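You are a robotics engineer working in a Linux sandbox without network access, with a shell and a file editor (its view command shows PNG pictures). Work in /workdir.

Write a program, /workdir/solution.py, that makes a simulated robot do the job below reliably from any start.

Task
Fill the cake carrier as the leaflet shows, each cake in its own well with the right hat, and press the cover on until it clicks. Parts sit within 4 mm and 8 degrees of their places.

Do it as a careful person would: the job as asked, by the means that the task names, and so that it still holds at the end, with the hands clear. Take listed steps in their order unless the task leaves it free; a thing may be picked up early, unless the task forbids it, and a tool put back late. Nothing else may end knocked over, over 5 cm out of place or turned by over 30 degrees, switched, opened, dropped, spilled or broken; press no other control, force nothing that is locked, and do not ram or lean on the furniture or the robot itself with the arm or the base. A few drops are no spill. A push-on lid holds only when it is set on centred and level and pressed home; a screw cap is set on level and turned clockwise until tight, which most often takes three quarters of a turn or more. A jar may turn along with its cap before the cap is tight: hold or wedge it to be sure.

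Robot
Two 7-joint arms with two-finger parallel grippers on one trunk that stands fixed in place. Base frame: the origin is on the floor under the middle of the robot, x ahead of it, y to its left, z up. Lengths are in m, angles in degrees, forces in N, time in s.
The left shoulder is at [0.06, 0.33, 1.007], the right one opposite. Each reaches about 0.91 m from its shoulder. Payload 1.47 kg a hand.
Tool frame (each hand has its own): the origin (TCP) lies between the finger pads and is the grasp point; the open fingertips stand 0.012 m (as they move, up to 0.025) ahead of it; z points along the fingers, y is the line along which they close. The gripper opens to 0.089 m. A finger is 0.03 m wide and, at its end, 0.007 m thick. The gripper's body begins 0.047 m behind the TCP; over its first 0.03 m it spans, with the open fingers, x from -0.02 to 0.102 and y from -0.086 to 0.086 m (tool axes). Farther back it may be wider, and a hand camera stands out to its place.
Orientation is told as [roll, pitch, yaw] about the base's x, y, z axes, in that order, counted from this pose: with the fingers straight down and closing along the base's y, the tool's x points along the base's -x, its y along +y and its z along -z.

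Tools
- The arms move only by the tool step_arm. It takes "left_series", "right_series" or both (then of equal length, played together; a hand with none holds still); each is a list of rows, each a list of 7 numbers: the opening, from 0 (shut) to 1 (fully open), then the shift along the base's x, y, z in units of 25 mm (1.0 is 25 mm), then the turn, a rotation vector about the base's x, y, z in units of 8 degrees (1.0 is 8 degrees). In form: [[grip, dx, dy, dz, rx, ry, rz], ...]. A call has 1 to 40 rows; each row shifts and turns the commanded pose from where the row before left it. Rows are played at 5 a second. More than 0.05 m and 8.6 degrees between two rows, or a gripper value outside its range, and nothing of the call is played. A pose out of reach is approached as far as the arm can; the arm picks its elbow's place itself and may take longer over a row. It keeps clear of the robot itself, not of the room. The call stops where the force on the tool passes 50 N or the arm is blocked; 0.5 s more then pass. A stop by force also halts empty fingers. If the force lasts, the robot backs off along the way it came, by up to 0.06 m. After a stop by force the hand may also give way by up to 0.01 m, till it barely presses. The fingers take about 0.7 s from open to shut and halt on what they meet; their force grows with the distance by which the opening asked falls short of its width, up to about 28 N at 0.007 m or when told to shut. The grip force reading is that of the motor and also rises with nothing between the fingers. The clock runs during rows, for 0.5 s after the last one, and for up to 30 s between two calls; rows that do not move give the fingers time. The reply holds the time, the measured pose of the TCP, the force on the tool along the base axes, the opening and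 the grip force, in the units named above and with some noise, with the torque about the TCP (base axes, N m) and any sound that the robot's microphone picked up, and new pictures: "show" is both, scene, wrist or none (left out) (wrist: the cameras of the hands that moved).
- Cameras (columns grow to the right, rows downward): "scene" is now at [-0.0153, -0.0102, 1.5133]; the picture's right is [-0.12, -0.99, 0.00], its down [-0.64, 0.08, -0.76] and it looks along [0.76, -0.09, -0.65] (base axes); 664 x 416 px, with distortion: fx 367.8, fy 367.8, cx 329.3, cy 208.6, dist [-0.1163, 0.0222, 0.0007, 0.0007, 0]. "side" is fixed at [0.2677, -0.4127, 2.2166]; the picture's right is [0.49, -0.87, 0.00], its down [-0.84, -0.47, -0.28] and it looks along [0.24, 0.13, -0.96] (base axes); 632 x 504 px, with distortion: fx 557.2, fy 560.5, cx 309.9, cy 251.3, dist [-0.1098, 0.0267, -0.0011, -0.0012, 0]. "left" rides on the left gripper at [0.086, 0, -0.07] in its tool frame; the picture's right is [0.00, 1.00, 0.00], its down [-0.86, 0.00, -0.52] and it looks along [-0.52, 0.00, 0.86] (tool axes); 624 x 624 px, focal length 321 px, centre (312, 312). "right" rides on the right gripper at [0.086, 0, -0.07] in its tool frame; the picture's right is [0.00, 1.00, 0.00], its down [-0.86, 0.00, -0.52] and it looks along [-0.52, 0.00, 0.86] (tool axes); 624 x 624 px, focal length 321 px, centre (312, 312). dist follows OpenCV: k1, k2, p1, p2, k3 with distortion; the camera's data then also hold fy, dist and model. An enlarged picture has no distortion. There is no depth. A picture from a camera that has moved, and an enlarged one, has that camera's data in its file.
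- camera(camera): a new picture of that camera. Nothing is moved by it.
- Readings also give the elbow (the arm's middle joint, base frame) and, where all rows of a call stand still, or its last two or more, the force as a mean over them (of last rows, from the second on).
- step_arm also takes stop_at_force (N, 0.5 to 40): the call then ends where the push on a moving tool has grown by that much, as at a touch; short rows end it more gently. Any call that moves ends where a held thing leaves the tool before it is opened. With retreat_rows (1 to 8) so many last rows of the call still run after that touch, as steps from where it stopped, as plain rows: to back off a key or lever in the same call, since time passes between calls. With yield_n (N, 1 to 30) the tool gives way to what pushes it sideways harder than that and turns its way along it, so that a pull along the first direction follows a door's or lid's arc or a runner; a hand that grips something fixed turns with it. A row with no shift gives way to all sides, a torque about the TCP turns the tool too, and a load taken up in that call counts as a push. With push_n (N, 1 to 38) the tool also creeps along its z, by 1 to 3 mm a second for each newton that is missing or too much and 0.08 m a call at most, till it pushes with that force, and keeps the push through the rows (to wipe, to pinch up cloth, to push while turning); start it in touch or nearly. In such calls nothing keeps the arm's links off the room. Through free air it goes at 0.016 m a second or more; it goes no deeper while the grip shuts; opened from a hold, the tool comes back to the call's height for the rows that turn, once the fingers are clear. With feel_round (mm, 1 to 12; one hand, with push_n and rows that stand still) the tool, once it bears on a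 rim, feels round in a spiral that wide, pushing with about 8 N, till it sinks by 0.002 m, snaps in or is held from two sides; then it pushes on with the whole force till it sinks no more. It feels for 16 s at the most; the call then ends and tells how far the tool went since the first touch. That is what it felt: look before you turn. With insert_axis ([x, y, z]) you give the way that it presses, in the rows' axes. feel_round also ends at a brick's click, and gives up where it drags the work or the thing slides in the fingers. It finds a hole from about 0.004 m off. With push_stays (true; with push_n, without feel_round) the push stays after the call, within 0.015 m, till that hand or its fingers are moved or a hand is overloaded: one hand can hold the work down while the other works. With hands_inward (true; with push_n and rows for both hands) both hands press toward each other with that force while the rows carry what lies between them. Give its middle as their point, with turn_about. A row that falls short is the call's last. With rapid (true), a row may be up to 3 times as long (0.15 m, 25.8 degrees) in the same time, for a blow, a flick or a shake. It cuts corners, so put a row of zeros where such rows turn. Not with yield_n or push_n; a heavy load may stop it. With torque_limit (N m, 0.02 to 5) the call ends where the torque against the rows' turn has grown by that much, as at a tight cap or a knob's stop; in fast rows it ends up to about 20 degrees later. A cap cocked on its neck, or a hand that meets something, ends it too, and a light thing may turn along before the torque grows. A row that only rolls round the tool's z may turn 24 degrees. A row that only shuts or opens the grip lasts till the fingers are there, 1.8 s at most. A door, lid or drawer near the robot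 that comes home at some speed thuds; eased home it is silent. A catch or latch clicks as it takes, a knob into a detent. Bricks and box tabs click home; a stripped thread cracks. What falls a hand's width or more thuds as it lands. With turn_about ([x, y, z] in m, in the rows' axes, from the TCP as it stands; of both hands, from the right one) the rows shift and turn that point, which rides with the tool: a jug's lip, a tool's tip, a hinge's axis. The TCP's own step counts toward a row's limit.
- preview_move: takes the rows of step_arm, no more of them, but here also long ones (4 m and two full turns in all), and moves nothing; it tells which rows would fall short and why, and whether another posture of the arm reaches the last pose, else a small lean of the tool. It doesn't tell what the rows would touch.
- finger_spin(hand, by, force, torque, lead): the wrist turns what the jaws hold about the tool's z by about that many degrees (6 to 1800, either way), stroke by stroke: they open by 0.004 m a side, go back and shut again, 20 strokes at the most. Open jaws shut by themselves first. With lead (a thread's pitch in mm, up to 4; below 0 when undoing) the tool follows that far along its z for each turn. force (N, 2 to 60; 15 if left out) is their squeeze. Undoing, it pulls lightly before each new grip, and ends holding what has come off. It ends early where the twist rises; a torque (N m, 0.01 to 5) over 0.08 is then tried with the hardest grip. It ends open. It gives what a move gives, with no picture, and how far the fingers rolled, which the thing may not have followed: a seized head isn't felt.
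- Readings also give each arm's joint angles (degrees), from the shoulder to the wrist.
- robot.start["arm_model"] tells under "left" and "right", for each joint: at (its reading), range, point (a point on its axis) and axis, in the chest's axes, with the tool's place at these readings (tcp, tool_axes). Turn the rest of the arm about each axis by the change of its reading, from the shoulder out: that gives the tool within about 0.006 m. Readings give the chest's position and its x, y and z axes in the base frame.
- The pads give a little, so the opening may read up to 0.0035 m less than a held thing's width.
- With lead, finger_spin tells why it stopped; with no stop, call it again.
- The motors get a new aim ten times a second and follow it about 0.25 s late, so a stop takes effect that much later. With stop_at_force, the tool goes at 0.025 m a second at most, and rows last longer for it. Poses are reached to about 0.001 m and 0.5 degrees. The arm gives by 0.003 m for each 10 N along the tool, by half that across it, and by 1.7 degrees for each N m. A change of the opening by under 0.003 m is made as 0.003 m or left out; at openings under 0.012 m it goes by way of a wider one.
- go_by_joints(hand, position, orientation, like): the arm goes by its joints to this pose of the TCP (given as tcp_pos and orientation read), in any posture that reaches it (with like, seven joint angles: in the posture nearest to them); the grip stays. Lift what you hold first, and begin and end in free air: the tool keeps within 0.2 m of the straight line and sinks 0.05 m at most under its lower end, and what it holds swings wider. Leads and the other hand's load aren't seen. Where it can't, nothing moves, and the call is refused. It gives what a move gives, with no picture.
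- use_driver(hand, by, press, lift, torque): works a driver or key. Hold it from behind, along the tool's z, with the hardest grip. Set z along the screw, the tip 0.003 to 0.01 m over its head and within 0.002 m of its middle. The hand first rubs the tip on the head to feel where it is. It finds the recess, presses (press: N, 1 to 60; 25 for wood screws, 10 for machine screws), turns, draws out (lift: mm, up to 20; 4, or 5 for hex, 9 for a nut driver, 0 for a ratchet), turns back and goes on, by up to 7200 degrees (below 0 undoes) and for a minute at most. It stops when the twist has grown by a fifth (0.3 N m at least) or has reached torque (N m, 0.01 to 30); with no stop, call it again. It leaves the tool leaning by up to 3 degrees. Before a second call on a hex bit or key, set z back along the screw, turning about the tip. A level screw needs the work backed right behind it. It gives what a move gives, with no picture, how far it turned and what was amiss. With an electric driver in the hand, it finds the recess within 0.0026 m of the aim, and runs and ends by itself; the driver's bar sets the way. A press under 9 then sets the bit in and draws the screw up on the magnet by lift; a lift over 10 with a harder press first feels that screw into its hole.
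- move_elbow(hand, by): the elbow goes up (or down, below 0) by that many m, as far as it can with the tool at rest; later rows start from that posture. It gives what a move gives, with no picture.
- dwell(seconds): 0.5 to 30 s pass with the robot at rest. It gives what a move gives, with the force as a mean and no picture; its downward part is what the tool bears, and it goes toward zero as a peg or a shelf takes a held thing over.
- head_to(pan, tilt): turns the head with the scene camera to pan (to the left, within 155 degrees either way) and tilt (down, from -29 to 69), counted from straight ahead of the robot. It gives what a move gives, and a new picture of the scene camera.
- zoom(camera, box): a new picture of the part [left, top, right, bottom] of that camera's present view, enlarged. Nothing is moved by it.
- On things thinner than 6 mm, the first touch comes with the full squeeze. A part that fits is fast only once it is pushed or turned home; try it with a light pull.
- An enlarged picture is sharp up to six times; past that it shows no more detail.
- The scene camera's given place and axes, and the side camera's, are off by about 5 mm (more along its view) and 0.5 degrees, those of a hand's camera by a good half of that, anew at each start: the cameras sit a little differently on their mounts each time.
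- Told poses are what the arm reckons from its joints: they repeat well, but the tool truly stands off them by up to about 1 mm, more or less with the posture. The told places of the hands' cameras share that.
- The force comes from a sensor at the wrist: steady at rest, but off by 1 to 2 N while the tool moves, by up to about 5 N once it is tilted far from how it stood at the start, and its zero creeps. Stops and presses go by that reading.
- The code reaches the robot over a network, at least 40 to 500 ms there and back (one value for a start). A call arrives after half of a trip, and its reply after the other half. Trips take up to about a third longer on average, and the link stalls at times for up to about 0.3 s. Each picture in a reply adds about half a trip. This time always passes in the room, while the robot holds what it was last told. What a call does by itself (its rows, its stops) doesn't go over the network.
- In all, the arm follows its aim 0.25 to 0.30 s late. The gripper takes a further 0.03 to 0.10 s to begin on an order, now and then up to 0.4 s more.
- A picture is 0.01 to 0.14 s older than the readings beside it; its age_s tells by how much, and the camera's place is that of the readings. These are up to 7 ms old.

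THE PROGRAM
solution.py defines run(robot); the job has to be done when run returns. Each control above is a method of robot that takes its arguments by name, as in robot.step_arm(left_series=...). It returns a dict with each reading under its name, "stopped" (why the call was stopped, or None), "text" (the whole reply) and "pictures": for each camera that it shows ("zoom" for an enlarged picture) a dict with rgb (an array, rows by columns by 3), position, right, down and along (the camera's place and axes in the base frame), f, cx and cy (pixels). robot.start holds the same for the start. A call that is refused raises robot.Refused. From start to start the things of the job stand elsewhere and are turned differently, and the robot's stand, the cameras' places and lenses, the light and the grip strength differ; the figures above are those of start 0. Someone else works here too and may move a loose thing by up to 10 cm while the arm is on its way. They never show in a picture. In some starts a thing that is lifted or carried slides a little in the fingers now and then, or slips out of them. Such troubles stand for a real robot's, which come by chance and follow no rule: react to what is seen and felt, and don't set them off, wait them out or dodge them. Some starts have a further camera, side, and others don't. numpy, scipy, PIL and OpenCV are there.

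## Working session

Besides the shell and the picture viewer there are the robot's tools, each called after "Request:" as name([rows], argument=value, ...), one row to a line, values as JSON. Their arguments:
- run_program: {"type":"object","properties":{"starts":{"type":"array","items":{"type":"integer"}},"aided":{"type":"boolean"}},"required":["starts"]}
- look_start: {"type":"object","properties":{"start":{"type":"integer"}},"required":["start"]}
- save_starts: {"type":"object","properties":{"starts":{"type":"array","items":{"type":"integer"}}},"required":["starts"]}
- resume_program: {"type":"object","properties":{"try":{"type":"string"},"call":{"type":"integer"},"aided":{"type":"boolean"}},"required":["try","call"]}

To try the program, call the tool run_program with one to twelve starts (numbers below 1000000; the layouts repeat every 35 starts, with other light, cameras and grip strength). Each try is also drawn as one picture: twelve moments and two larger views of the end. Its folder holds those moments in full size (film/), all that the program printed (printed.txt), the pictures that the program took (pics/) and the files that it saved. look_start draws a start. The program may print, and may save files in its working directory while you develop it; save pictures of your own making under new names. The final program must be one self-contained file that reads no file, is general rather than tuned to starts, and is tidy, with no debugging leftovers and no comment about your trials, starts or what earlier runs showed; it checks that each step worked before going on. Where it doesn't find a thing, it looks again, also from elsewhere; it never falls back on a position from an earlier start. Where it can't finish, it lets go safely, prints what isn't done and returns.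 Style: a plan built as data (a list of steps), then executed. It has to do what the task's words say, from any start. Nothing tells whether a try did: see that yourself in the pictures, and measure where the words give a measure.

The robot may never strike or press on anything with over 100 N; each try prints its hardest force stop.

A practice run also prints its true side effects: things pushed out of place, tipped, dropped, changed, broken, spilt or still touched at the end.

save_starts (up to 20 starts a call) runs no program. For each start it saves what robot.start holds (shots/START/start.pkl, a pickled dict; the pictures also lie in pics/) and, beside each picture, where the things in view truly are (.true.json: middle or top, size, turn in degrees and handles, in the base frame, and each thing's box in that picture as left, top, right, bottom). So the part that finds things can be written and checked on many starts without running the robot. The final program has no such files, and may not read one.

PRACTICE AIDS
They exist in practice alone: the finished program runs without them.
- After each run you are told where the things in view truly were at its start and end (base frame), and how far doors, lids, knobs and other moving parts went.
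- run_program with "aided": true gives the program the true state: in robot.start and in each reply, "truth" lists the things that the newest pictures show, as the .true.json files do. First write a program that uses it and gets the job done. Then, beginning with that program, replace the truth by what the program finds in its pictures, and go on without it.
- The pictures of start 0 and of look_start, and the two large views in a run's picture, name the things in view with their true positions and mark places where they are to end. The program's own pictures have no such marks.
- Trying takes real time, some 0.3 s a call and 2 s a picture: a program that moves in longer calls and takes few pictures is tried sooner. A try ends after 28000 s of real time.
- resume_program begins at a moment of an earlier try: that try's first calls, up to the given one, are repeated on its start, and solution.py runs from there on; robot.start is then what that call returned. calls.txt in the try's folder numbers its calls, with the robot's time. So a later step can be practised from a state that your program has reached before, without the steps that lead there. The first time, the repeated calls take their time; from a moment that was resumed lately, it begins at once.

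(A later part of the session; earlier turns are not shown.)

```bash
cd /workdir && cat src/e_room.py
```

```text
# ---------------------------------------------------------------- planning grips

@dataclass(eq=False)
class Grip:
    """The tool's pose in a thing's frame, the openings that go with it and how far it may be rolled."""
    pose: np.ndarray
    width: float
    squeeze: float
    approach: float
    release: float
    roll: float
    cost: float

    def balls(self, placing):
        return np.vstack([hand_balls(self.width), hand_balls(self.release if placing else self.approach)])

    def poses(self, thing, place, placing, eased=False):
        """The tool poses that have this grip on the thing at a place, from above and clear of the deck."""
        poses, balls = place.pose @ symmetries(thing.shape.turns or 36) @ self.pose, self.balls(placing)
        poses = poses[(np.abs(poses[:, 2, 1]) < np.sin(np.radians(self.roll))) & (poses[:, 2, 2] < -0.08)]
        lacking = place.deck - (apply(poses, balls[:, :3])[..., 2] - balls[:, 3]).min(1)
        poses[:, 2, 3] += np.maximum(lacking, 0)
        return poses[lacking < 0.0003 + (max(place.sink + 0.003, 0.008 * placing) if eased else place.sink)]


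def grips(height, jaws, leans, slides=(0.0,), depths=(0.006,), yaw=0, skew=0, cost=0.0, flip=False):
    """Grips on a point of the thing's axis that lies slide off the pads' middle and depth behind their tips.

    leans maps each lean to its cost; later slides and depths cost more than earlier ones.
    With flip, each also comes with the camera on the other side.
    """
    return [Grip(shift(z=height) @ turn(X, skew) @ tool(yaw, lean) @ shift(-slide, 0, depth - tip_ahead(jaws[0]))
                 @ turn(Z, half_turn), *jaws, cost + extra + 0.12 * i + 0.2 * j)
            for lean, extra in leans.items() for i, slide in enumerate(slides) for j, depth in enumerate(depths)
            for half_turn in (0, 180)[:1 + flip]]


# The width held; the openings to squeeze, to approach and to let go; the greatest roll.
TAB_ENDS = (0.06, 0, 0.08, 0.075, 30)
TAB_FACES = (0.013, 0, 0.04, 0.03, 30)
HANDLE = (0.016, 0, 0.046, 0.04, 45)
HANDLE_ASKEW = (0.018, 0, 0.046, 0.04, 65)
CAKE = (0.042, 0.0395, 0.066, 0.06, 13)
BAND = (0.024, 0.018, 0.038, 0.036, 25)
BAND_TIGHT = (0.024, 0.018, 0.032, 0.032, 35)
CONE = (0.015, 0.008, 0.028, 0.026, 35)
PICK = (0.003, 0, 0.012, 0.012, 45)
BLOCK = (0.05, 0, 0.075, 0.07, 5)
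SHUT = (0, 0, 0, 0, 5)
# Grips that cost this much serve only to fetch a thing out of a place where no other grip gets at it.
AWKWARD = 6
GRIPS = {
    "insert": grips(0.034, TAB_ENDS, {10: 0, 25: 0, 35: 0.05, 45: 0.2}, yaw=90)
    + grips(0.034, TAB_FACES, {0: 0, 20: 0, 35: 0.05, 45: 0.2}),
    "cover": grips(0.136, HANDLE, {0: 0, 15: 0.1, 30: 0.4, 45: 1.2, 58: AWKWARD, 68: AWKWARD})
    + [grip for skew in (-56, -47, -36, -25, 25, 36, 47, 56) for grip in grips(
        0.136, HANDLE_ASKEW, {0: 0, 25: 0.2, 45: 0.5}, depths=(0.008,), skew=skew, cost=AWKWARD + abs(skew) / 20)],
    "cake": grips(0.029, CAKE, {10: 0, 25: 0, 35: 0.1, 45: 0.3, 70: 1}, (-0.002, -0.007), (0.006, 0.004)),
    "hat": grips(0.0045, BAND, {66: 0, 72: 0, 78: 0.05}, (-0.004, -0.007, -0.01), (0.004, 0.002))
    + grips(0.0065, BAND, {60: 0.2, 72: 0}, (-0.012,), (0.004,), cost=0.3)
    + grips(0.0045, BAND, {92: 0, 105: 0, 120: 0.1, 135: 0.3}, (0.0, 0.008), (0.005, 0.0025), flip=True)
    + grips(0.0045, BAND, {92: 0, 105: 0}, (-0.01,), (0.003,), cost=0.3, flip=True)
    + grips(0.023, CONE, {60: 0, 90: 0, 110: 0}, (-0.013,), (0.004,), cost=2, flip=True)
    + grips(-0.009, PICK, {92: 0, 105: 0, 120: 0.1, 135: 0.2}, (0.009,), (0.006, 0.003), cost=2, flip=True)
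    + grips(0.0045, BAND_TIGHT, dict.fromkeys(range(45, 140, 15), 0), (0, 0.008, -0.008, 0.013, -0.013), (0.002,),
            cost=AWKWARD, flip=True),
    "block": [replace(grip, pose=shift(x) @ grip.pose) for x in (0, -0.04, 0.04, -0.07, 0.07) for yaw in (0, 180)
              for grip in grips(0.014, BLOCK, {0: 0, 30: 0.1, 50: 0.3}, yaw=yaw, cost=15 * abs(x))],
}
PRESSES = grips(0, SHUT, {15: 0, 35: 0, 55: 0.2}, (-0.015,), (0,))
# What a hand keeps clear of the other one when both are at work.
BERTH = 0.022
COVER_RISE = 0.115


@dataclass
class Reach:
    """A hand at a thing: the tool's pose, and the arm's posture when it hovers above that."""
    hand: Hand
    grip: Grip
    pose: np.ndarray
    posture: np.ndarray
    cost: float
    helper: "Reach" = None


@dataclass
class Place:
    """Where a thing is or is to go: the fingers stay above the deck and may let it sink the last bit."""
    pose: np.ndarray
    deck: float = TABLE_Z
    sink: float = 0.0
    host: Thing = None
    rise: float = 0.08


@dataclass
class Room:
    """The table with the things on it, and the ways to take hold of them."""
    hands: list
    table: np.ndarray = None
    things: list = field(default_factory=list)
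    tried: list = field(default_factory=list)
    kept_free: list = field(default_factory=list)
    found: set = field(default_factory=set)

    def partner(self, hand):
        return next(one for one in self.hands if one is not hand)

    def boxes(self, hand, height=0.0, partner=None):
        """The table, barred up to a height above it, the wall, the trunk and the other arm (at home or as given).

        Until the tall things are found, all the room that they may take is barred too.
        """
        other = self.partner(hand)
        boxes = [(self.table @ shift(0.375, 0, -0.1), (0.375, 0.6, 0.1 + height), 0),
                 (self.table @ shift(0, 1.114, 0), (2, 0.5, 2), 0),
                 (shift(-0.3, 0, 0.6), (0.46, 0.5, 0.16), 0), (shift(-0.15, 0, 1), (0, 0, 0.6), 0.05)]
        boxes += partner or other.boxes(other.home, FULL_WIDTH, 0.045)
        tall = {"cover": (self.table @ shift(0.375, 0, 0), (0.375, 0.6, 0.18), 0),
                "leaflet": (self.table @ shift(0.62, 0.15, 0), (0.22, 0.4, 0.35), 0)}
        return boxes + [part for kind, part in tall.items() if kind not in self.found]

    def others(self, *skip):
        return [part for thing in self.things if thing not in skip for part in thing.boxes()]

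    def reach(self, hand, thing, grip, place, placing, like=None, partner=None):
        """The best way for a hand to have this grip on the thing at a place.

        With like, an earlier choice is brought up to date: the tool keeps about that turn and the margins are eased.
        """
        leeway = 0.0 if like is None else 0.0015
        poses, balls = grip.poses(thing, place, placing, like is not None), grip.balls(placing)
        poses = poses[norm(apply(poses, [-Arm.HAND * Z])[:, 0] - hand.shoulder) < 0.72]
        turned = np.zeros(len(poses)) if like is None else angle(poses, like)
        poses, turned = poses[turned < 16], turned[turned < 16]
        best = Reach(hand, grip, None, None, np.inf)
        if not len(poses):
            return best
        boxes = self.boxes(hand, partner=partner) + self.others(thing, place.host)
        boxes += place.host.boxes()[1:] if place.host else []
        near, points = Solids(boxes[1:]), apply(poses, balls[:, :3])
        gaps = np.min([near.gap(points + Z * lift, balls[:, 3]) for lift in (0, 0.012, 0.03, 0.055)], 0)
        outward = unit((poses[:, :3, 3] - hand.shoulder) * (1, 1, 0))
        costs = 2 * np.exp(-np.abs(gaps) / 0.003) + 3 * poses[:, 2, 1] ** 2 + grip.cost + turned / 30
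        costs += hand.overreach(place.pose[:3, 3])
        sights = unit(place.pose[:3, 3] - apply(poses, [CAMERA_AT])[:, 0] - Z * place.rise)
        costs += 8 * np.maximum(sights @ place.pose[:3, 2] - 0.75, 0) * (not placing)
        order = np.argsort(costs - (poses[:, :3, 2] * outward).sum(1) - 0.2 * (poses[:, :3, 0] * outward).sum(1))
        solids, tried = Solids(boxes), 0
        for k in order[gaps[order] > 0.0012 - leeway][:8]:
            low, strain = hand.posture(poses[k], balls, solids, bare=True)
            if low is not None:
                high, more = hand.posture(shift(z=place.rise) @ poses[k], balls, solids, low, 1.0, bare=True)
                cost = costs[k] + (strain + more) / 2
                if cost < best.cost:
                    best = Reach(hand, grip, poses[k], high, cost)
                tried += high is not None
            if tried == 2:
                break
        return best

    def reaches(self, thing, place, placing, dearest=AWKWARD):
        """All that is feasible of the hands and grips, cheapest first; what was tried before costs more."""
        found = [self.reach(hand, thing, grip, place, placing)
                 for hand in self.hands for grip in GRIPS[thing.kind] if grip.cost < dearest]
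        for one, old in itertools.product(found, self.tried):
            one.cost += (one.hand is old.hand) * (0.1 + 0.3 * np.exp(-angle(one.grip.pose, old.grip.pose) / 20))
        return sorted((one for one in found if one.cost < np.inf), key=lambda one: one.cost)

    def holder(self, thing):
        """The block, if the thing is a hat that sticks in it."""
        for block in self.things:
            if (thing.kind, block.kind) == ("hat", "block") and tilt(thing.pose) < 25:
                if (np.abs((inverse(block.pose) @ thing.pose)[:3, 3]) < (0.14, 0.025, 0.045)).all():
                    return block
        return None

    def gap(self, balls, *skip):
        """The clearance of some balls from the things on the table."""
        return Solids(self.others(*skip)).gap(balls[None, :, :3], balls[:, 3])[0]

    def perched(self, thing):
        """Whether a loose cake or hat is so near to something else that it may well lie on that."""
        return thing.colour and not self.holder(thing) and self.gap(carried(thing.pose, thing.balls()), thing) < 0.003

    def afloat(self, thing):
        """Whether a cake or hat would have nothing to rest on where it seems to be."""
        balls = carried(thing.pose, thing.balls())
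        return thing.colour and min(self.gap(balls, thing), (balls[:, 2] - balls[:, 3]).min() - TABLE_Z) > 0.015

    def helper(self, thing, pull):
        """The best way for the other hand to hold the block down while a hat is pulled out of it."""
        block, hand = self.holder(thing), self.partner(pull.hand)
        puller = pull.hand.boxes(pull.posture, pull.grip.approach, BERTH, Place.rise)
        hole, options = (inverse(block.pose) @ thing.pose)[0, 3], []
        for offset, grip in itertools.product((-0.1, -0.075, -0.055, 0.055, 0.075, 0.1), PRESSES):
            beyond = 0.14 - np.sign(offset) * (hole + offset)
            if beyond > 0.8 * abs(offset):
                place = Place(block.pose @ shift(hole + offset, 0, BLOCK_TOP), TABLE_Z + BLOCK_TOP, 0.003, block)
                options.append(self.reach(hand, Thing("hat"), grip, place, False, partner=puller))
                options[-1].cost += abs(offset) / beyond
        return min(options, key=lambda one: one.cost)

    def site(self, thing):
        block = self.holder(thing)
        if block:
            return Place(thing.pose, TABLE_Z + BLOCK_TOP + 0.001, 0.002, block)
        covers = thing.kind == "cover" and any(other.kind == "base" and thing.is_over(other) for other in self.things)
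        return Place(thing.pose, rise=COVER_RISE if covers else Place.rise)

    def picks(self, thing, dearest=AWKWARD):
        """The ways to pick a thing up, cheapest first; a wedged hat takes a grip on its band and a helper."""
        picks = self.reaches(thing, self.site(thing), False, dearest)
        if not (thing.wedged and self.holder(thing)):
            return picks
        pulls = [replace(one, helper=self.helper(thing, one)) for one in varied(picks) if one.grip.width == BAND[0]]
        for one in pulls:
            one.cost += one.helper.cost / 2
        return sorted((one for one in pulls if one.cost < np.inf), key=lambda one: one.cost)

    def move(self, thing, pose):
        """Take note that a thing has come to another pose, with what sticks in it."""
        for rider in [one for one in self.things if self.holder(one) is thing]:
            rider.pose = pose @ inverse(thing.pose) @ rider.pose
        thing.pose = pose

    def without(self, absent):
        return replace(self, things=[thing for thing in self.things if thing not in absent])

    def effort(self, thing, goal, dearest):
        """The least cost of taking a thing up plus that of setting it down at the goal, whatever the grips."""
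        ends = [self.picks(thing, dearest)] + ([self.reaches(thing, goal, True)] if goal else [])
        return sum(reaches[0].cost if reaches else np.inf for reaches in ends)

    def clearing(self, thing, goal, movable):
        """One of the movable things and a spot for it that help to get a thing to its goal, or two Nones."""
        absent = sorted(movable, key=lambda one: (one.kind != "block", -norm(one.middle - thing.middle)))
        dearest = AWKWARD if self.without(absent).effort(thing, goal, AWKWARD) < np.inf else np.inf
        for other in list(absent):
            rest = [one for one in absent if one is not other]
            if self.without(rest).effort(thing, goal, dearest) < np.inf:
                absent = rest
        if self.without(absent).effort(thing, goal, dearest) == np.inf:
            return None, None
        between = np.mean([hand.shoulder for hand in self.hands], 0) + 0.42 * X
        for other in reversed(absent):
            room, home, options = self.without([one for one in absent if one is not other]), other.pose, []
            picks = varied(self.picks(other) or self.picks(other, np.inf))
            for spot in self.spots(other, between if other is self.holder(thing) else other.middle)[:1000]:
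                cost = min((self.reach(one.hand, other, one.grip, spot, True).cost for one in picks), default=np.inf)
                if cost < np.inf:
                    self.move(other, spot.pose)
                    cost += room.effort(thing, goal, dearest)
                    self.move(other, home)
                options += [(cost, spot)] * int(cost < np.inf)
                if len(options) == 8:
                    break
            if options:
                return other, min(options, key=lambda option: option[0])[1]
        return None, None

    def hampers(self, coming, thing):
        """Whether something that is yet to come would meet a thing on its way down, or leave no grip for it."""
        balls = carried(thing.pose, thing.balls())
        if Solids(coming.boxes()).gap(balls[:, :3] - np.outer((0, 0.015, 0.03), Z)[:, None], balls[:, 3]).min() < 0.001:
            return True
        if norm(coming.middle - thing.middle) > 0.16 or self.holder(thing):
            return False
        return not replace(self, things=self.things + [coming]).picks(thing) and bool(self.transfer(thing, None)[1])

    def spots(self, thing, towards):
        """Free places on the bare table, those with room round them and near a point first."""
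        rest, balls = thing.shape.rests[0][0], thing.balls()
        rest = rest if thing.kind == "hat" else np.eye(4)
        centres = apply(self.table, grid(np.arange(0.07, 0.6, 0.04), np.arange(-0.52, 0.5, 0.04), 0))
        yaws = [0] if thing.kind == "cake" else np.arange(0, 360 / max(thing.shape.turns, 1), 30)
        poses = np.array([planar(x, y, yaw) @ rest for x, y, _ in centres for yaw in yaws])
        points = apply(poses, balls[:, :3])
        gaps = Solids(self.others(thing) + self.kept_free).gap(points, balls[:, 3])
        on_table = np.abs(apply(inverse(self.table), points.reshape(-1, 3)) - (0.375, 0, 0)) < (0.355, 0.58, 1)
        fine = (gaps > 0.01) & on_table.reshape(len(poses), -1).all(1)
        order = np.argsort(norm(poses[:, :2, 3] - towards[:2]) - 6 * gaps)
        sink = 0.008 if thing.kind == "hat" else 0.002
        return [Place(poses[k], sink=sink) for k in order[fine[order]]]

    def viewpoint(self, point, distance, leans, earlier=()):
        """The hand and the posture that have a camera on a point most easily, from another side than earlier views."""
        options = [(np.inf, None, None)]
        for hand in self.hands:
            solids = Solids(self.boxes(hand, 0.1) + self.others())
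            for (rank, lean), aside in itertools.product(enumerate(leans), (0, 25, -25, 70, -70)):
                yaw = heading(point - hand.shoulder) + aside
                place = point + apply(turn(Z, yaw) @ turn(Y, -lean - 8), [Z * distance])[0]
                if all(unit(place - point) @ unit(view.eye - point) < 0.95 for view in earlier):
                    posture, cost = hand.posture(camera_pose(place, yaw, lean), hand_balls(FULL_WIDTH), solids)
                    options.append((cost + rank + 0.3 * hand.parked + hand.overreach(point), hand, posture))
        return min(options, key=lambda option: option[0])[1:]

    def transfer(self, thing, goal):
        """How to pick a thing up and where to put it: (cost, reach, place), at the goal or at a spot on the way."""
        easy = self.best_transfer(thing, goal, AWKWARD)
        return easy if easy[1] else self.best_transfer(thing, goal, np.inf)

    def best_transfer(self, thing, goal, dearest):
        picks = self.picks(thing, dearest)
        if not picks:
            return np.inf, None, None
        finals = self.reaches(thing, goal, True) if goal else []
        options = [(pick.cost + final.cost, pick, goal) for pick in picks for final in finals
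                   if (pick.hand, pick.grip) == (final.hand, final.grip)]
        direct = min(options, key=lambda option: option[0], default=(np.inf, None, None))
        if direct[0] < 5 or (goal and not finals):
            return direct
        options, spots = [direct], self.spots(thing, (goal.pose if goal else thing.pose)[:3, 3])
        for k, spot in enumerate(spots[:1000]):
            if not k:
                picks = varied(pick for pick in picks if len(pick.grip.poses(thing, spot, True)))
                finals = varied(final for final in finals if len(final.grip.poses(thing, Place(spot.pose), False)))
            onward = min((final.cost + self.reach(final.hand, thing, final.grip, Place(spot.pose), False).cost
                          for final in finals), default=np.inf if goal else 0)
            if onward < 7 and picks:
                cost, pick = min(((pick.cost + self.reach(pick.hand, thing, pick.grip, spot, True).cost, pick)
                                  for pick in picks), key=lambda option: option[0])
                if cost < np.inf:
                    options.append((2 + onward + cost / 2, pick, spot))
            if len(options) > 6:
                break
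        return min(options, key=lambda option: option[0])


def varied(reaches):
    """The cheapest of each hand and turn of the grip among reaches sorted by cost."""
    kinds = {}
    for one in reaches:
        kinds.setdefault((one.hand, *np.round(one.grip.pose[:3, :3], 2).ravel()), one)
    return list(kinds.values())[:8]
```

```bash
cd /workdir && cat src/d_arm.py
```

```text
# ---------------------------------------------------------------- the robot's body and its motion

FULL_WIDTH = 0.0888
CAMERA_AT = np.array([0.086, 0.0, -0.07])
CAMERA_LEAN = 31.0
PADS_SEEN_OFF = np.array([0.00125, 0.0, -0.00205])


class Trouble(Exception):
    """A step went wrong and is worth another try."""


def tip_ahead(width):
    """How far the fingertips stand ahead of the TCP."""
    return np.sqrt(0.055 ** 2 - (width / 2 - 0.009) ** 2) - 0.030


@functools.cache
def hand_balls(width):
    """The gripper and its camera as balls (x, y, z, radius) in the tool frame."""
    tip, half = tip_ahead(width), width / 2
    tips = [(x, half + y, tip - 0.0015, 0.0015) for x in (-0.0135, 0.0135) for y in (0.0015, 0.0055)]
    pads = [(x, half + 0.0035, tip - back, 0.0035) for x in (-0.0115, 0, 0.0115) for back in (0.0035, 0.012)]
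    shanks = [(x, half + 0.006, tip - back, 0.006) for x in (-0.009, 0.009) for back in (0.023, 0.035)]
    side = np.array(tips + pads + shanks + [
        (0, half + 0.014, tip - 0.048, 0.017), (0, half + 0.026, tip - 0.063, 0.019),
        (0, half / 2 + 0.031, tip / 2 - 0.077, 0.02), (0, 0.017, -0.067, 0.024),
        (0, 0.024, -0.095, 0.032), (0.086, 0.007, -0.076, 0.027), (0, 0.04, -0.17, 0.02)])
    middle = [(0.05, 0, -0.092, 0.019), (0, 0, -0.125, 0.044), (0, 0, -0.16, 0.044), (-0.04, 0, -0.1, 0.017)]
    back_box = [(-0.053, y, z, 0.004) for y in (-0.012, 0, 0.012) for z in (-0.085, -0.1, -0.115)]
    return np.vstack([side, side * (1, -1, 1, 1), middle, back_box])


def carried(pose, balls):
    return np.c_[apply(pose, balls[:, :3]), balls[:, 3]]


class Solids:
    """Obstacles, each a box (pose, half sides) padded by a radius."""

    def __init__(self, boxes):
        poses, halves, pads = zip(*boxes)
        self.into, self.half, self.pad = inverse(np.array(poses)), np.array(halves, float), np.array(pads)

    def distances(self, points, which=slice(None)):
        into = self.into[which].astype(np.float32)
        local = points.astype(np.float32) @ into[:, :3, :3].reshape(-1, 3).T + into[:, :3, 3].ravel()
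        out = np.abs(local).reshape(len(points), -1, 3) - self.half[which].astype(np.float32)
        x, y, z = out[..., 0], out[..., 1], out[..., 2]
        beyond = np.sqrt(np.maximum(x, 0) ** 2 + np.maximum(y, 0) ** 2 + np.maximum(z, 0) ** 2)
        return beyond + np.minimum(np.maximum(np.maximum(x, y), z), 0) - self.pad[which]

    def gap(self, points, radii):
        """The least clearance, up to 0.05, of each of n sets of balls (n x k x 3)."""
        if points.size > 60000 and len(points) > 1:
            return np.concatenate([self.gap(half, radii) for half in np.array_split(points, 2)])
        middles = points.mean(0)
        spread = norm(points - middles).max(0) + radii
        near = self.distances(middles) - spread[:, None] < 0.05
        gaps = np.full(len(points), 0.05)
        balls = near.any(1)
        if balls.any():
            each = self.distances(points[:, balls].reshape(-1, 3), near.any(0)).min(1)
            gaps = np.minimum(gaps, (each.reshape(len(points), -1) - radii[balls]).min(1))
        return gaps


def spins(axis, angles):
    return Rotation.from_rotvec(np.outer(angles, axis)).as_matrix()


class Arm:
    """Kinematics of one arm; joint angles are in radians."""

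    UPPER = np.array([0.0525, 0, 0.293])
    FORE = np.array([-0.0775, 0, 0.3425])
    HAND = np.array([-0.076, 0, 0.2468])
    FLIP = np.diag([-1.0, -1.0, 1.0])
    LINKS = [("shoulder", [(0, 0, -0.19, 0.055), (0, 0, -0.1, 0.055)]),
             ("upper", [(0, 0.085, 0, 0.055), (0, 0.08, 0.1, 0.055), (0, 0, 0.17, 0.055)]),
             ("elbow", [(0, 0, 0, 0.055), (0, 0.09, 0, 0.052), (-0.0775, 0.085, 0.06, 0.052),
                        (-0.0775, 0, 0.08, 0.05), (-0.0775, 0, 0.17, 0.05)]),
             ("fore", [(0, 0.04, -0.13, 0.045), (0, 0.075, -0.07, 0.04), (0, 0.075, 0, 0.045)]),
             ("wrist", [(0, 0, 0, 0.047), (-0.076, 0, -0.025, 0.047), (-0.076, 0, 0.02, 0.045),
                        (-0.076, 0, 0.07, 0.043)])]
    RADII = np.array([ball[3] for _, balls in LINKS for ball in balls])

    def __init__(self, start, name):
        model = start["arm_model"][name]
        self.name, self.side = name, 1 if name == "left" else -1
        self.limits = np.radians(np.array(model["range"]) + (6, -6))
        self.limits[1, 0] = np.radians(-62)
        self.shoulder = np.array(start["chest position"]) + model["point"][0]
        self.refused = np.zeros((0, 7))

    def frames(self, q):
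        """Axes and origin of each link for a stack of postures."""
        k, n = -self.side, len(q)
        shoulder = np.tile(self.shoulder, (n, 1))
        upper = spins(Z, k * q[:, 0]) @ spins(Y, q[:, 1])
        rolled = upper @ spins(Z, k * q[:, 2])
        elbow_at, elbow = shoulder + rolled @ self.UPPER, rolled @ spins(Y, q[:, 3])
        wrist_at, fore = elbow_at + elbow @ self.FORE, elbow @ spins(Z, k * q[:, 4])
        wrist = fore @ spins(Y, q[:, 5])
        return {"shoulder": (np.tile(np.eye(3), (n, 1, 1)), shoulder), "upper": (upper, shoulder),
                "elbow": (elbow, elbow_at), "fore": (fore, wrist_at), "wrist": (wrist, wrist_at),
                "tool": (wrist @ spins(Z, k * q[:, 6]) @ self.FLIP, wrist_at + wrist @ self.HAND)}

    def tool_pose(self, q):
        axes, origin = self.frames(q[None])["tool"]
        return frame(axes[0], origin[0])

    def solve(self, pose):
        """The postures that reach a pose, for each of a fine row of angles of the last joint."""
        k = -self.side
        q7 = np.radians(np.arange(-168, 169, 2.0))
        wrist = pose[:3, :3] @ self.FLIP @ spins(Z, -k * q7)
        span = pose[:3, 3] - wrist @ self.HAND - self.shoulder
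        a, b = norm(self.UPPER), norm(self.FORE)
        cos_bend = (norm(span) ** 2 - a * a - b * b) / (2 * a * b)
        fits = np.abs(cos_bend) < 0.99
        if not fits.any():
            return np.zeros((0, 7))
        q7, wrist, span = q7[fits], wrist[fits], unit(span[fits])
        q4 = np.arccos(cos_bend[fits]) + np.arctan2(*self.UPPER[::2]) - np.arctan2(*self.FORE[::2])
        bend = spins(Y, q4)
        own_span, own_fore = unit(self.UPPER + bend @ self.FORE), bend[:, :, 2]
        along = (own_span * own_fore).sum(1)
        own_out = own_fore - along[:, None] * own_span
        lean = (wrist[:, :, 1] * span).sum(1)
        across = wrist[:, :, 1] - lean[:, None] * span + 1e-12
        cos_swivel = -along * lean / (norm(own_out) * norm(across))
        sin_swivel = np.sqrt(np.clip(1 - cos_swivel ** 2, 0, 1))
        own = np.stack([own_span, unit(own_out), np.cross(own_span, unit(own_out))], -2)
        found = []
        for sign in (1, -1):
            out = cos_swivel[:, None] * unit(across) + sign * sin_swivel[:, None] * np.cross(span, unit(across))
            rolled = np.stack([span, out, np.cross(span, out)], -1) @ own
            rest = np.swapaxes(rolled @ bend, 1, 2) @ wrist
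            q5, q6 = np.arctan2(-rest[:, 0, 1], rest[:, 1, 1]), np.arctan2(-rest[:, 2, 0], rest[:, 2, 2])
            for way in (1, -1):
                q1 = np.arctan2(way * rolled[:, 1, 2], way * rolled[:, 0, 2])
                q2 = way * np.arccos(np.clip(rolled[:, 2, 2], -1, 1))
                q3 = np.arctan2(way * rolled[:, 2, 1], -way * rolled[:, 2, 0])
                found.append(np.stack([k * q1, q2, k * q3, q4, k * q5, q6, q7], 1)[sin_swivel > 0])
        q = np.vstack(found)
        return q[((q > self.limits[:, 0]) & (q < self.limits[:, 1])).all(1)]

    def strain(self, q):
        """How awkward postures are: twisted, or near a limit, a singularity or one that the robot has refused."""
        spare = np.minimum(q - self.limits[:, 0], self.limits[:, 1] - q)
        return (q ** 2 @ (0.25, 0.05, 0.4, 0, 0.12, 0, 0.03) + np.exp(-spare / 0.1).sum(1)
                + 0.5 * np.exp(-(q[:, 5] / 0.2) ** 2) + np.exp(-(q[:, 3] - 0.5) / 0.15)
                + 3 * np.exp(-2 * norm(q[:, None] - self.refused) ** 2).sum(1))

    def overreach(self, point):
        """The cost of working far over on the other arm's side."""
        return 4 * max(-self.side * point[1] - 0.12, 0)

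    def balls(self, q, tool_balls):
        frames = self.frames(q)
        parts = [(name, np.array(balls)[:, :3] * (1, self.side, 1)) for name, balls in self.LINKS]
        points = [at @ np.swapaxes(frames[name][0], 1, 2) + frames[name][1][:, None]
                  for name, at in parts + [("tool", tool_balls[:, :3])]]
        return np.concatenate(points, 1), np.concatenate([self.RADII, tool_balls[:, 3]])

    def boxes(self, q, opening, berth, drop=0.0):
        """The arm as an obstacle with a berth round it, while it goes down by drop."""
        points, radii = self.balls(q[None], hand_balls(opening))
        return [(shift(*point - Z * drop / 2), Z * drop / 2, radius + berth) for point, radius in zip(points[0], radii)]

    def gap(self, q, tool_balls, solids, bare=False):
        """The clearance of each posture from itself and from the obstacles; bare leaves the tool out of the latter."""
        points, radii = self.balls(q, tool_balls)
        moving = slice(2, len(self.RADII) if bare else None)
        gaps = solids.gap(points[:, moving], radii[moving] + 0.012)
        for inner, outer, margin in ((slice(0, 5), slice(10, None), 0.025), (slice(5, 11), slice(17, None), 0.01)):
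            apart = norm(points[:, inner, None] - points[:, None, outer]) - radii[inner, None] - radii[outer]
            gaps = np.minimum(gaps, apart.min((1, 2)) - margin)
        return gaps

    def posture(self, pose, tool_balls, solids, near=None, pull=0.1, bare=False):
        """The easiest free posture for a pose and its cost, which is infinite where there is none."""
        q = self.solve(pose)
        cost = self.strain(q) + (0 if near is None else pull * ((q - near) ** 2).sum(1))
        order = np.argsort(cost)
        for batch in (order[:12], order[12::3]):
            if len(batch):
                gaps = self.gap(q[batch], tool_balls, solids, bare)
                if gaps.max() > 0:
                    total = np.where(gaps > 0, cost[batch] + 0.5 * np.exp(-np.abs(gaps) / 0.015), np.inf)
                    return q[batch[total.argmin()]], total.min()
        return None, np.inf

    def length(self, path):
        """How far the tool and the joints travel through some postures; the tool's ups and downs count double."""
        steps = np.vstack([np.linspace(a, b, 8) for a, b in zip(path, path[1:])])
        places = self.frames(steps)["tool"][1] * (1, 1, 2)
        return norm(np.diff(places, axis=0)).sum() + 0.05 * norm(np.diff(steps, axis=0)).sum()

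    def route(self, start, goal, tool_balls, solids, ease=0.0):
        """Postures that lead to the goal along free, straight lines in joint space, by a slim margin if need be."""
        ends = np.minimum(self.gap(np.array([start, goal]), tool_balls, solids), 0.004) - 0.002
        chance = np.random.default_rng(0)

        def free(a, b, margin=0.002):
            steps = np.linspace(a, b, int(np.abs(b - a).max() / 0.05) + 3)
            least = (ends + 0.04 * np.abs(steps[:, None] - (start, goal)).max(2)).min(1)
            return (self.gap(steps, tool_balls, solids) > np.minimum(least, margin) - ease).all()

        def tightened(*vias):
            path = np.array([start, *vias, goal])
            for k in chance.integers(1, len(path) - 1, 200):
                bent = path.copy()
                bent[k] += chance.uniform(0, 0.3) * (path[[k - 1, k + 1]].mean(0) - path[k])
                bent[k] = np.clip(bent[k] + chance.normal(0, 0.08, 7), *self.limits.T)
                if self.length(bent) < self.length(path) and all(free(bent[k], path[k + i], 0.012) for i in (-1, 1)):
                    path = bent
            return list(path[1:])

        if free(start, goal):
            return [goal]
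        from_start, from_goal = [], []
        for spread in np.linspace(0.1, 0.9, 300):
            via = start + chance.uniform() * (goal - start) + chance.normal(0, spread, 7) - 0.2 * np.eye(7)[1]
            via = np.clip(via, *self.limits.T)
            if self.gap(via[None], tool_balls, solids)[0] < 0.005 - ease:
                continue
            first, last = free(start, via), free(via, goal)
            if first and last:
                return tightened(via)
            pairs = [(via, b) for b in from_goal[-4:] if first] + [(a, via) for a in from_start[-4:] if last]
            for a, b in pairs:
                if free(a, b):
                    return tightened(a, b)
            from_start += [via] * int(first)
            from_goal += [via] * int(last)
        if ease < 0.01:
            return self.route(start, goal, tool_balls, solids, ease + 0.004)
        raise Trouble(f"no free way for the {self.name} arm")


class Hand(Arm):
    """One arm with its gripper and its camera, as it is driven."""

    def __init__(self, robot, name, hands):
        super().__init__(robot.start, name)
        self.robot, self.hands, self.reply = robot, hands, robot.start
        self.aim, self.opening = self.pose, FULL_WIDTH
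        self.gains = np.ones(3, np.float32)
        self.mount = self.told_mount = inverse(self.pose) @ View(robot.start["pictures"][name], self.gains).pose
        self.home = self.joints

    def read(self, what):
        return np.array(self.reply[f"{self.name}_{what}"], float)

    @property
    def pose(self):
        axes = Rotation.from_euler("xyz", self.read("orientation"), degrees=True).as_matrix()
        return frame(axes, self.read("tcp_pos")) @ FINGERS_DOWN

    @property
    def joints(self):
        return np.radians(self.read("joint angles"))

    @property
    def parked(self):
        return norm(self.pose[:3, 3] - self.tool_pose(self.home)[:3, 3]) < 0.015

    def took(self, reply, aim):
        """Take note of the reply to a move; tells whether that ended without a stop, which halts both hands."""
        self.aim = aim
        for hand in self.hands.values():
            hand.reply = reply
            hand.aim = hand.pose if reply["stopped"] else hand.aim
        return not reply["stopped"]

    def go(self, q, splits=4):
        """Go to a posture by the joints, in halves where the way is bent or is refused."""
        pose, half_way = self.tool_pose(q), (self.joints + q) / 2
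        sag = self.tool_pose(half_way)[:3, 3] - (pose[:3, 3] + self.pose[:3, 3]) / 2
        if not splits or (norm(sag) < 0.08 and sag[2] > -0.03):
            angles = Rotation.from_matrix((pose @ FINGERS_DOWN)[:3, :3]).as_euler("xyz", degrees=True)
            try:
                reply = self.robot.go_by_joints(hand=self.name, position=pose[:3, 3].tolist(),
                                                orientation=angles.tolist(), like=np.degrees(q).tolist())
            except self.robot.Refused as why:
                if not splits:
                    self.refused = np.vstack([self.refused, q])
                    raise Trouble(f"the {self.name} arm refused a move: {why}")
            else:
                if not self.took(reply, pose):
                    raise Trouble(f"the {self.name} arm {reply['stopped']}")
                return
        self.go(half_way, splits - 1)
        self.go(q, splits - 1)

    def line(self, pose, stride=0.02, rest=0, **options):
        """Move straight to a pose; tells whether the hand got there without a stop."""
        way = pose[:3, 3] - self.aim[:3, 3]
        twist = Rotation.from_matrix(pose[:3, :3] @ self.aim[:3, :3].T).as_rotvec(degrees=True)
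        count = int(np.clip(np.ceil(max(norm(way) / stride, norm(twist) / 5)), 1, 40 - rest))
        grip = float(np.clip(self.opening / FULL_WIDTH, 0, 1))
        rows = [[grip, *(way / count / 0.025).tolist(), *(twist / count / 8).tolist()]] * count
        rows += [[grip] + [0.0] * 6] * rest
        return self.took(self.robot.step_arm(**{f"{self.name}_series": rows}, **options), pose)

    def lower(self, pose, force):
        """Go down to a pose, slowly for the last stretch; gives the height at which a touch ended that."""
        if self.line(shift(z=0.03) @ pose, 0.005, rest=1, stop_at_force=force + 1):
            self.aim = self.pose
            self.line(pose, 0.0015, rest=1, stop_at_force=force)
        return self.pose[2, 3] - pose[2, 3]

    def lift(self, pose):
        """Withdraw to a pose, also if a load stirs in the fingers on the way."""
        for _ in range(4):
            if self.line(pose, 0.01):
                break

    def bear(self, force):
        """A small step up or down that brings the upward force on the tool nearer to this one."""
        step = np.clip(0.0004 * (self.read("contact_force")[2] - force), -0.005, 0.005)
        self.line(shift(z=step) @ self.aim, 0.002, rest=4)

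    def bear_down(self, force):
        for _ in range(8):
            if self.read("contact_force")[2] < force - 4:
                self.bear(force)

    def grip(self, opening):
        if opening != self.opening:
            self.opening = opening
            self.line(self.aim, rest=2)

    def view(self, picture):
        """A picture of this hand's camera, with the gripper masked out."""
        view = View(picture, self.gains)
        view.tool = view.pose @ inverse(self.told_mount)
        view.pose = view.tool @ self.mount
        half = self.read("width") / 2
        tip = tip_ahead(2 * half)
        pad = grid((-0.017, 0.017), (half - 0.001, half + 0.014), (tip + 0.001, tip - 0.05))
        knuckle = np.vstack([grid((-0.017, 0.022), (half + 0.001, half + 0.03), tip - 0.037),
                             grid((-0.017, 0.022), (0.012, 0.1), -0.058)])
        body = grid((-0.03, 0.027), (-0.1, 0.1), (-0.046, -0.06))
        for part in (pad, pad * (1, -1, 1), knuckle, knuckle * (1, -1, 1), body):
            view.hide(apply(view.tool, part))
        return view

    def picture(self):
        self.line(self.aim, show="wrist")
        return self.reply["pictures"][self.name]

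    def zoom(self, point, radius):
        self.line(self.aim)
        lens = self.robot.start["pictures"][self.name]
        local = apply(inverse(self.pose @ self.mount), [point])[0]
        centre, scale = np.array([lens["cx"], lens["cy"]]), lens["f"] / local[2]
        half = min(radius * scale, centre.min())
        middle = np.clip(centre + local[:2] * scale, half, 2 * centre - half)
        box = np.r_[middle - half, middle + half].tolist()
        return self.view(self.robot.zoom(camera=self.name, box=box)["pictures"]["zoom"])

    def calibrate(self, pictures):
        """Take the colour balance from the table and the camera's true place from the open fingers' outlines."""
        self.gains = np.mean([wood_gains(picture) for picture in pictures], 0)
        views = [View(picture, self.gains) for picture in pictures]
        for view in views:
            view.pose = self.told_mount
        half, tip = self.read("width") / 2, tip_ahead(self.read("width"))
        pad = np.array([(-0.015, 0, -0.034), (-0.015, 0, -0.0015), (-0.0135, 0, 0), (0.0135, 0, 0),
                        (0.015, 0.002, -0.0004), (0.015, 0.0072, -0.0004), (0.015, 0.0072, -0.016)])
        edges = [Edge("dark", (pad + (0, half, tip)) * (1, side, 1) + PADS_SEEN_OFF) for side in (1, -1)]
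        seen, _ = fit(views, edges, np.eye(4), (0.004,) * 3 + (0.3,) * 3, (0.01, 0.006, 0.003, 0.0015, 0.001))
        self.mount = inverse(seen) @ self.told_mount


def camera_pose(place, yaw, lean):
    """The tool pose that has the camera at a place, looking lean degrees off straight down towards yaw."""
    return shift(*place) @ tool(yaw, CAMERA_LEAN + lean) @ shift(*-CAMERA_AT)
```

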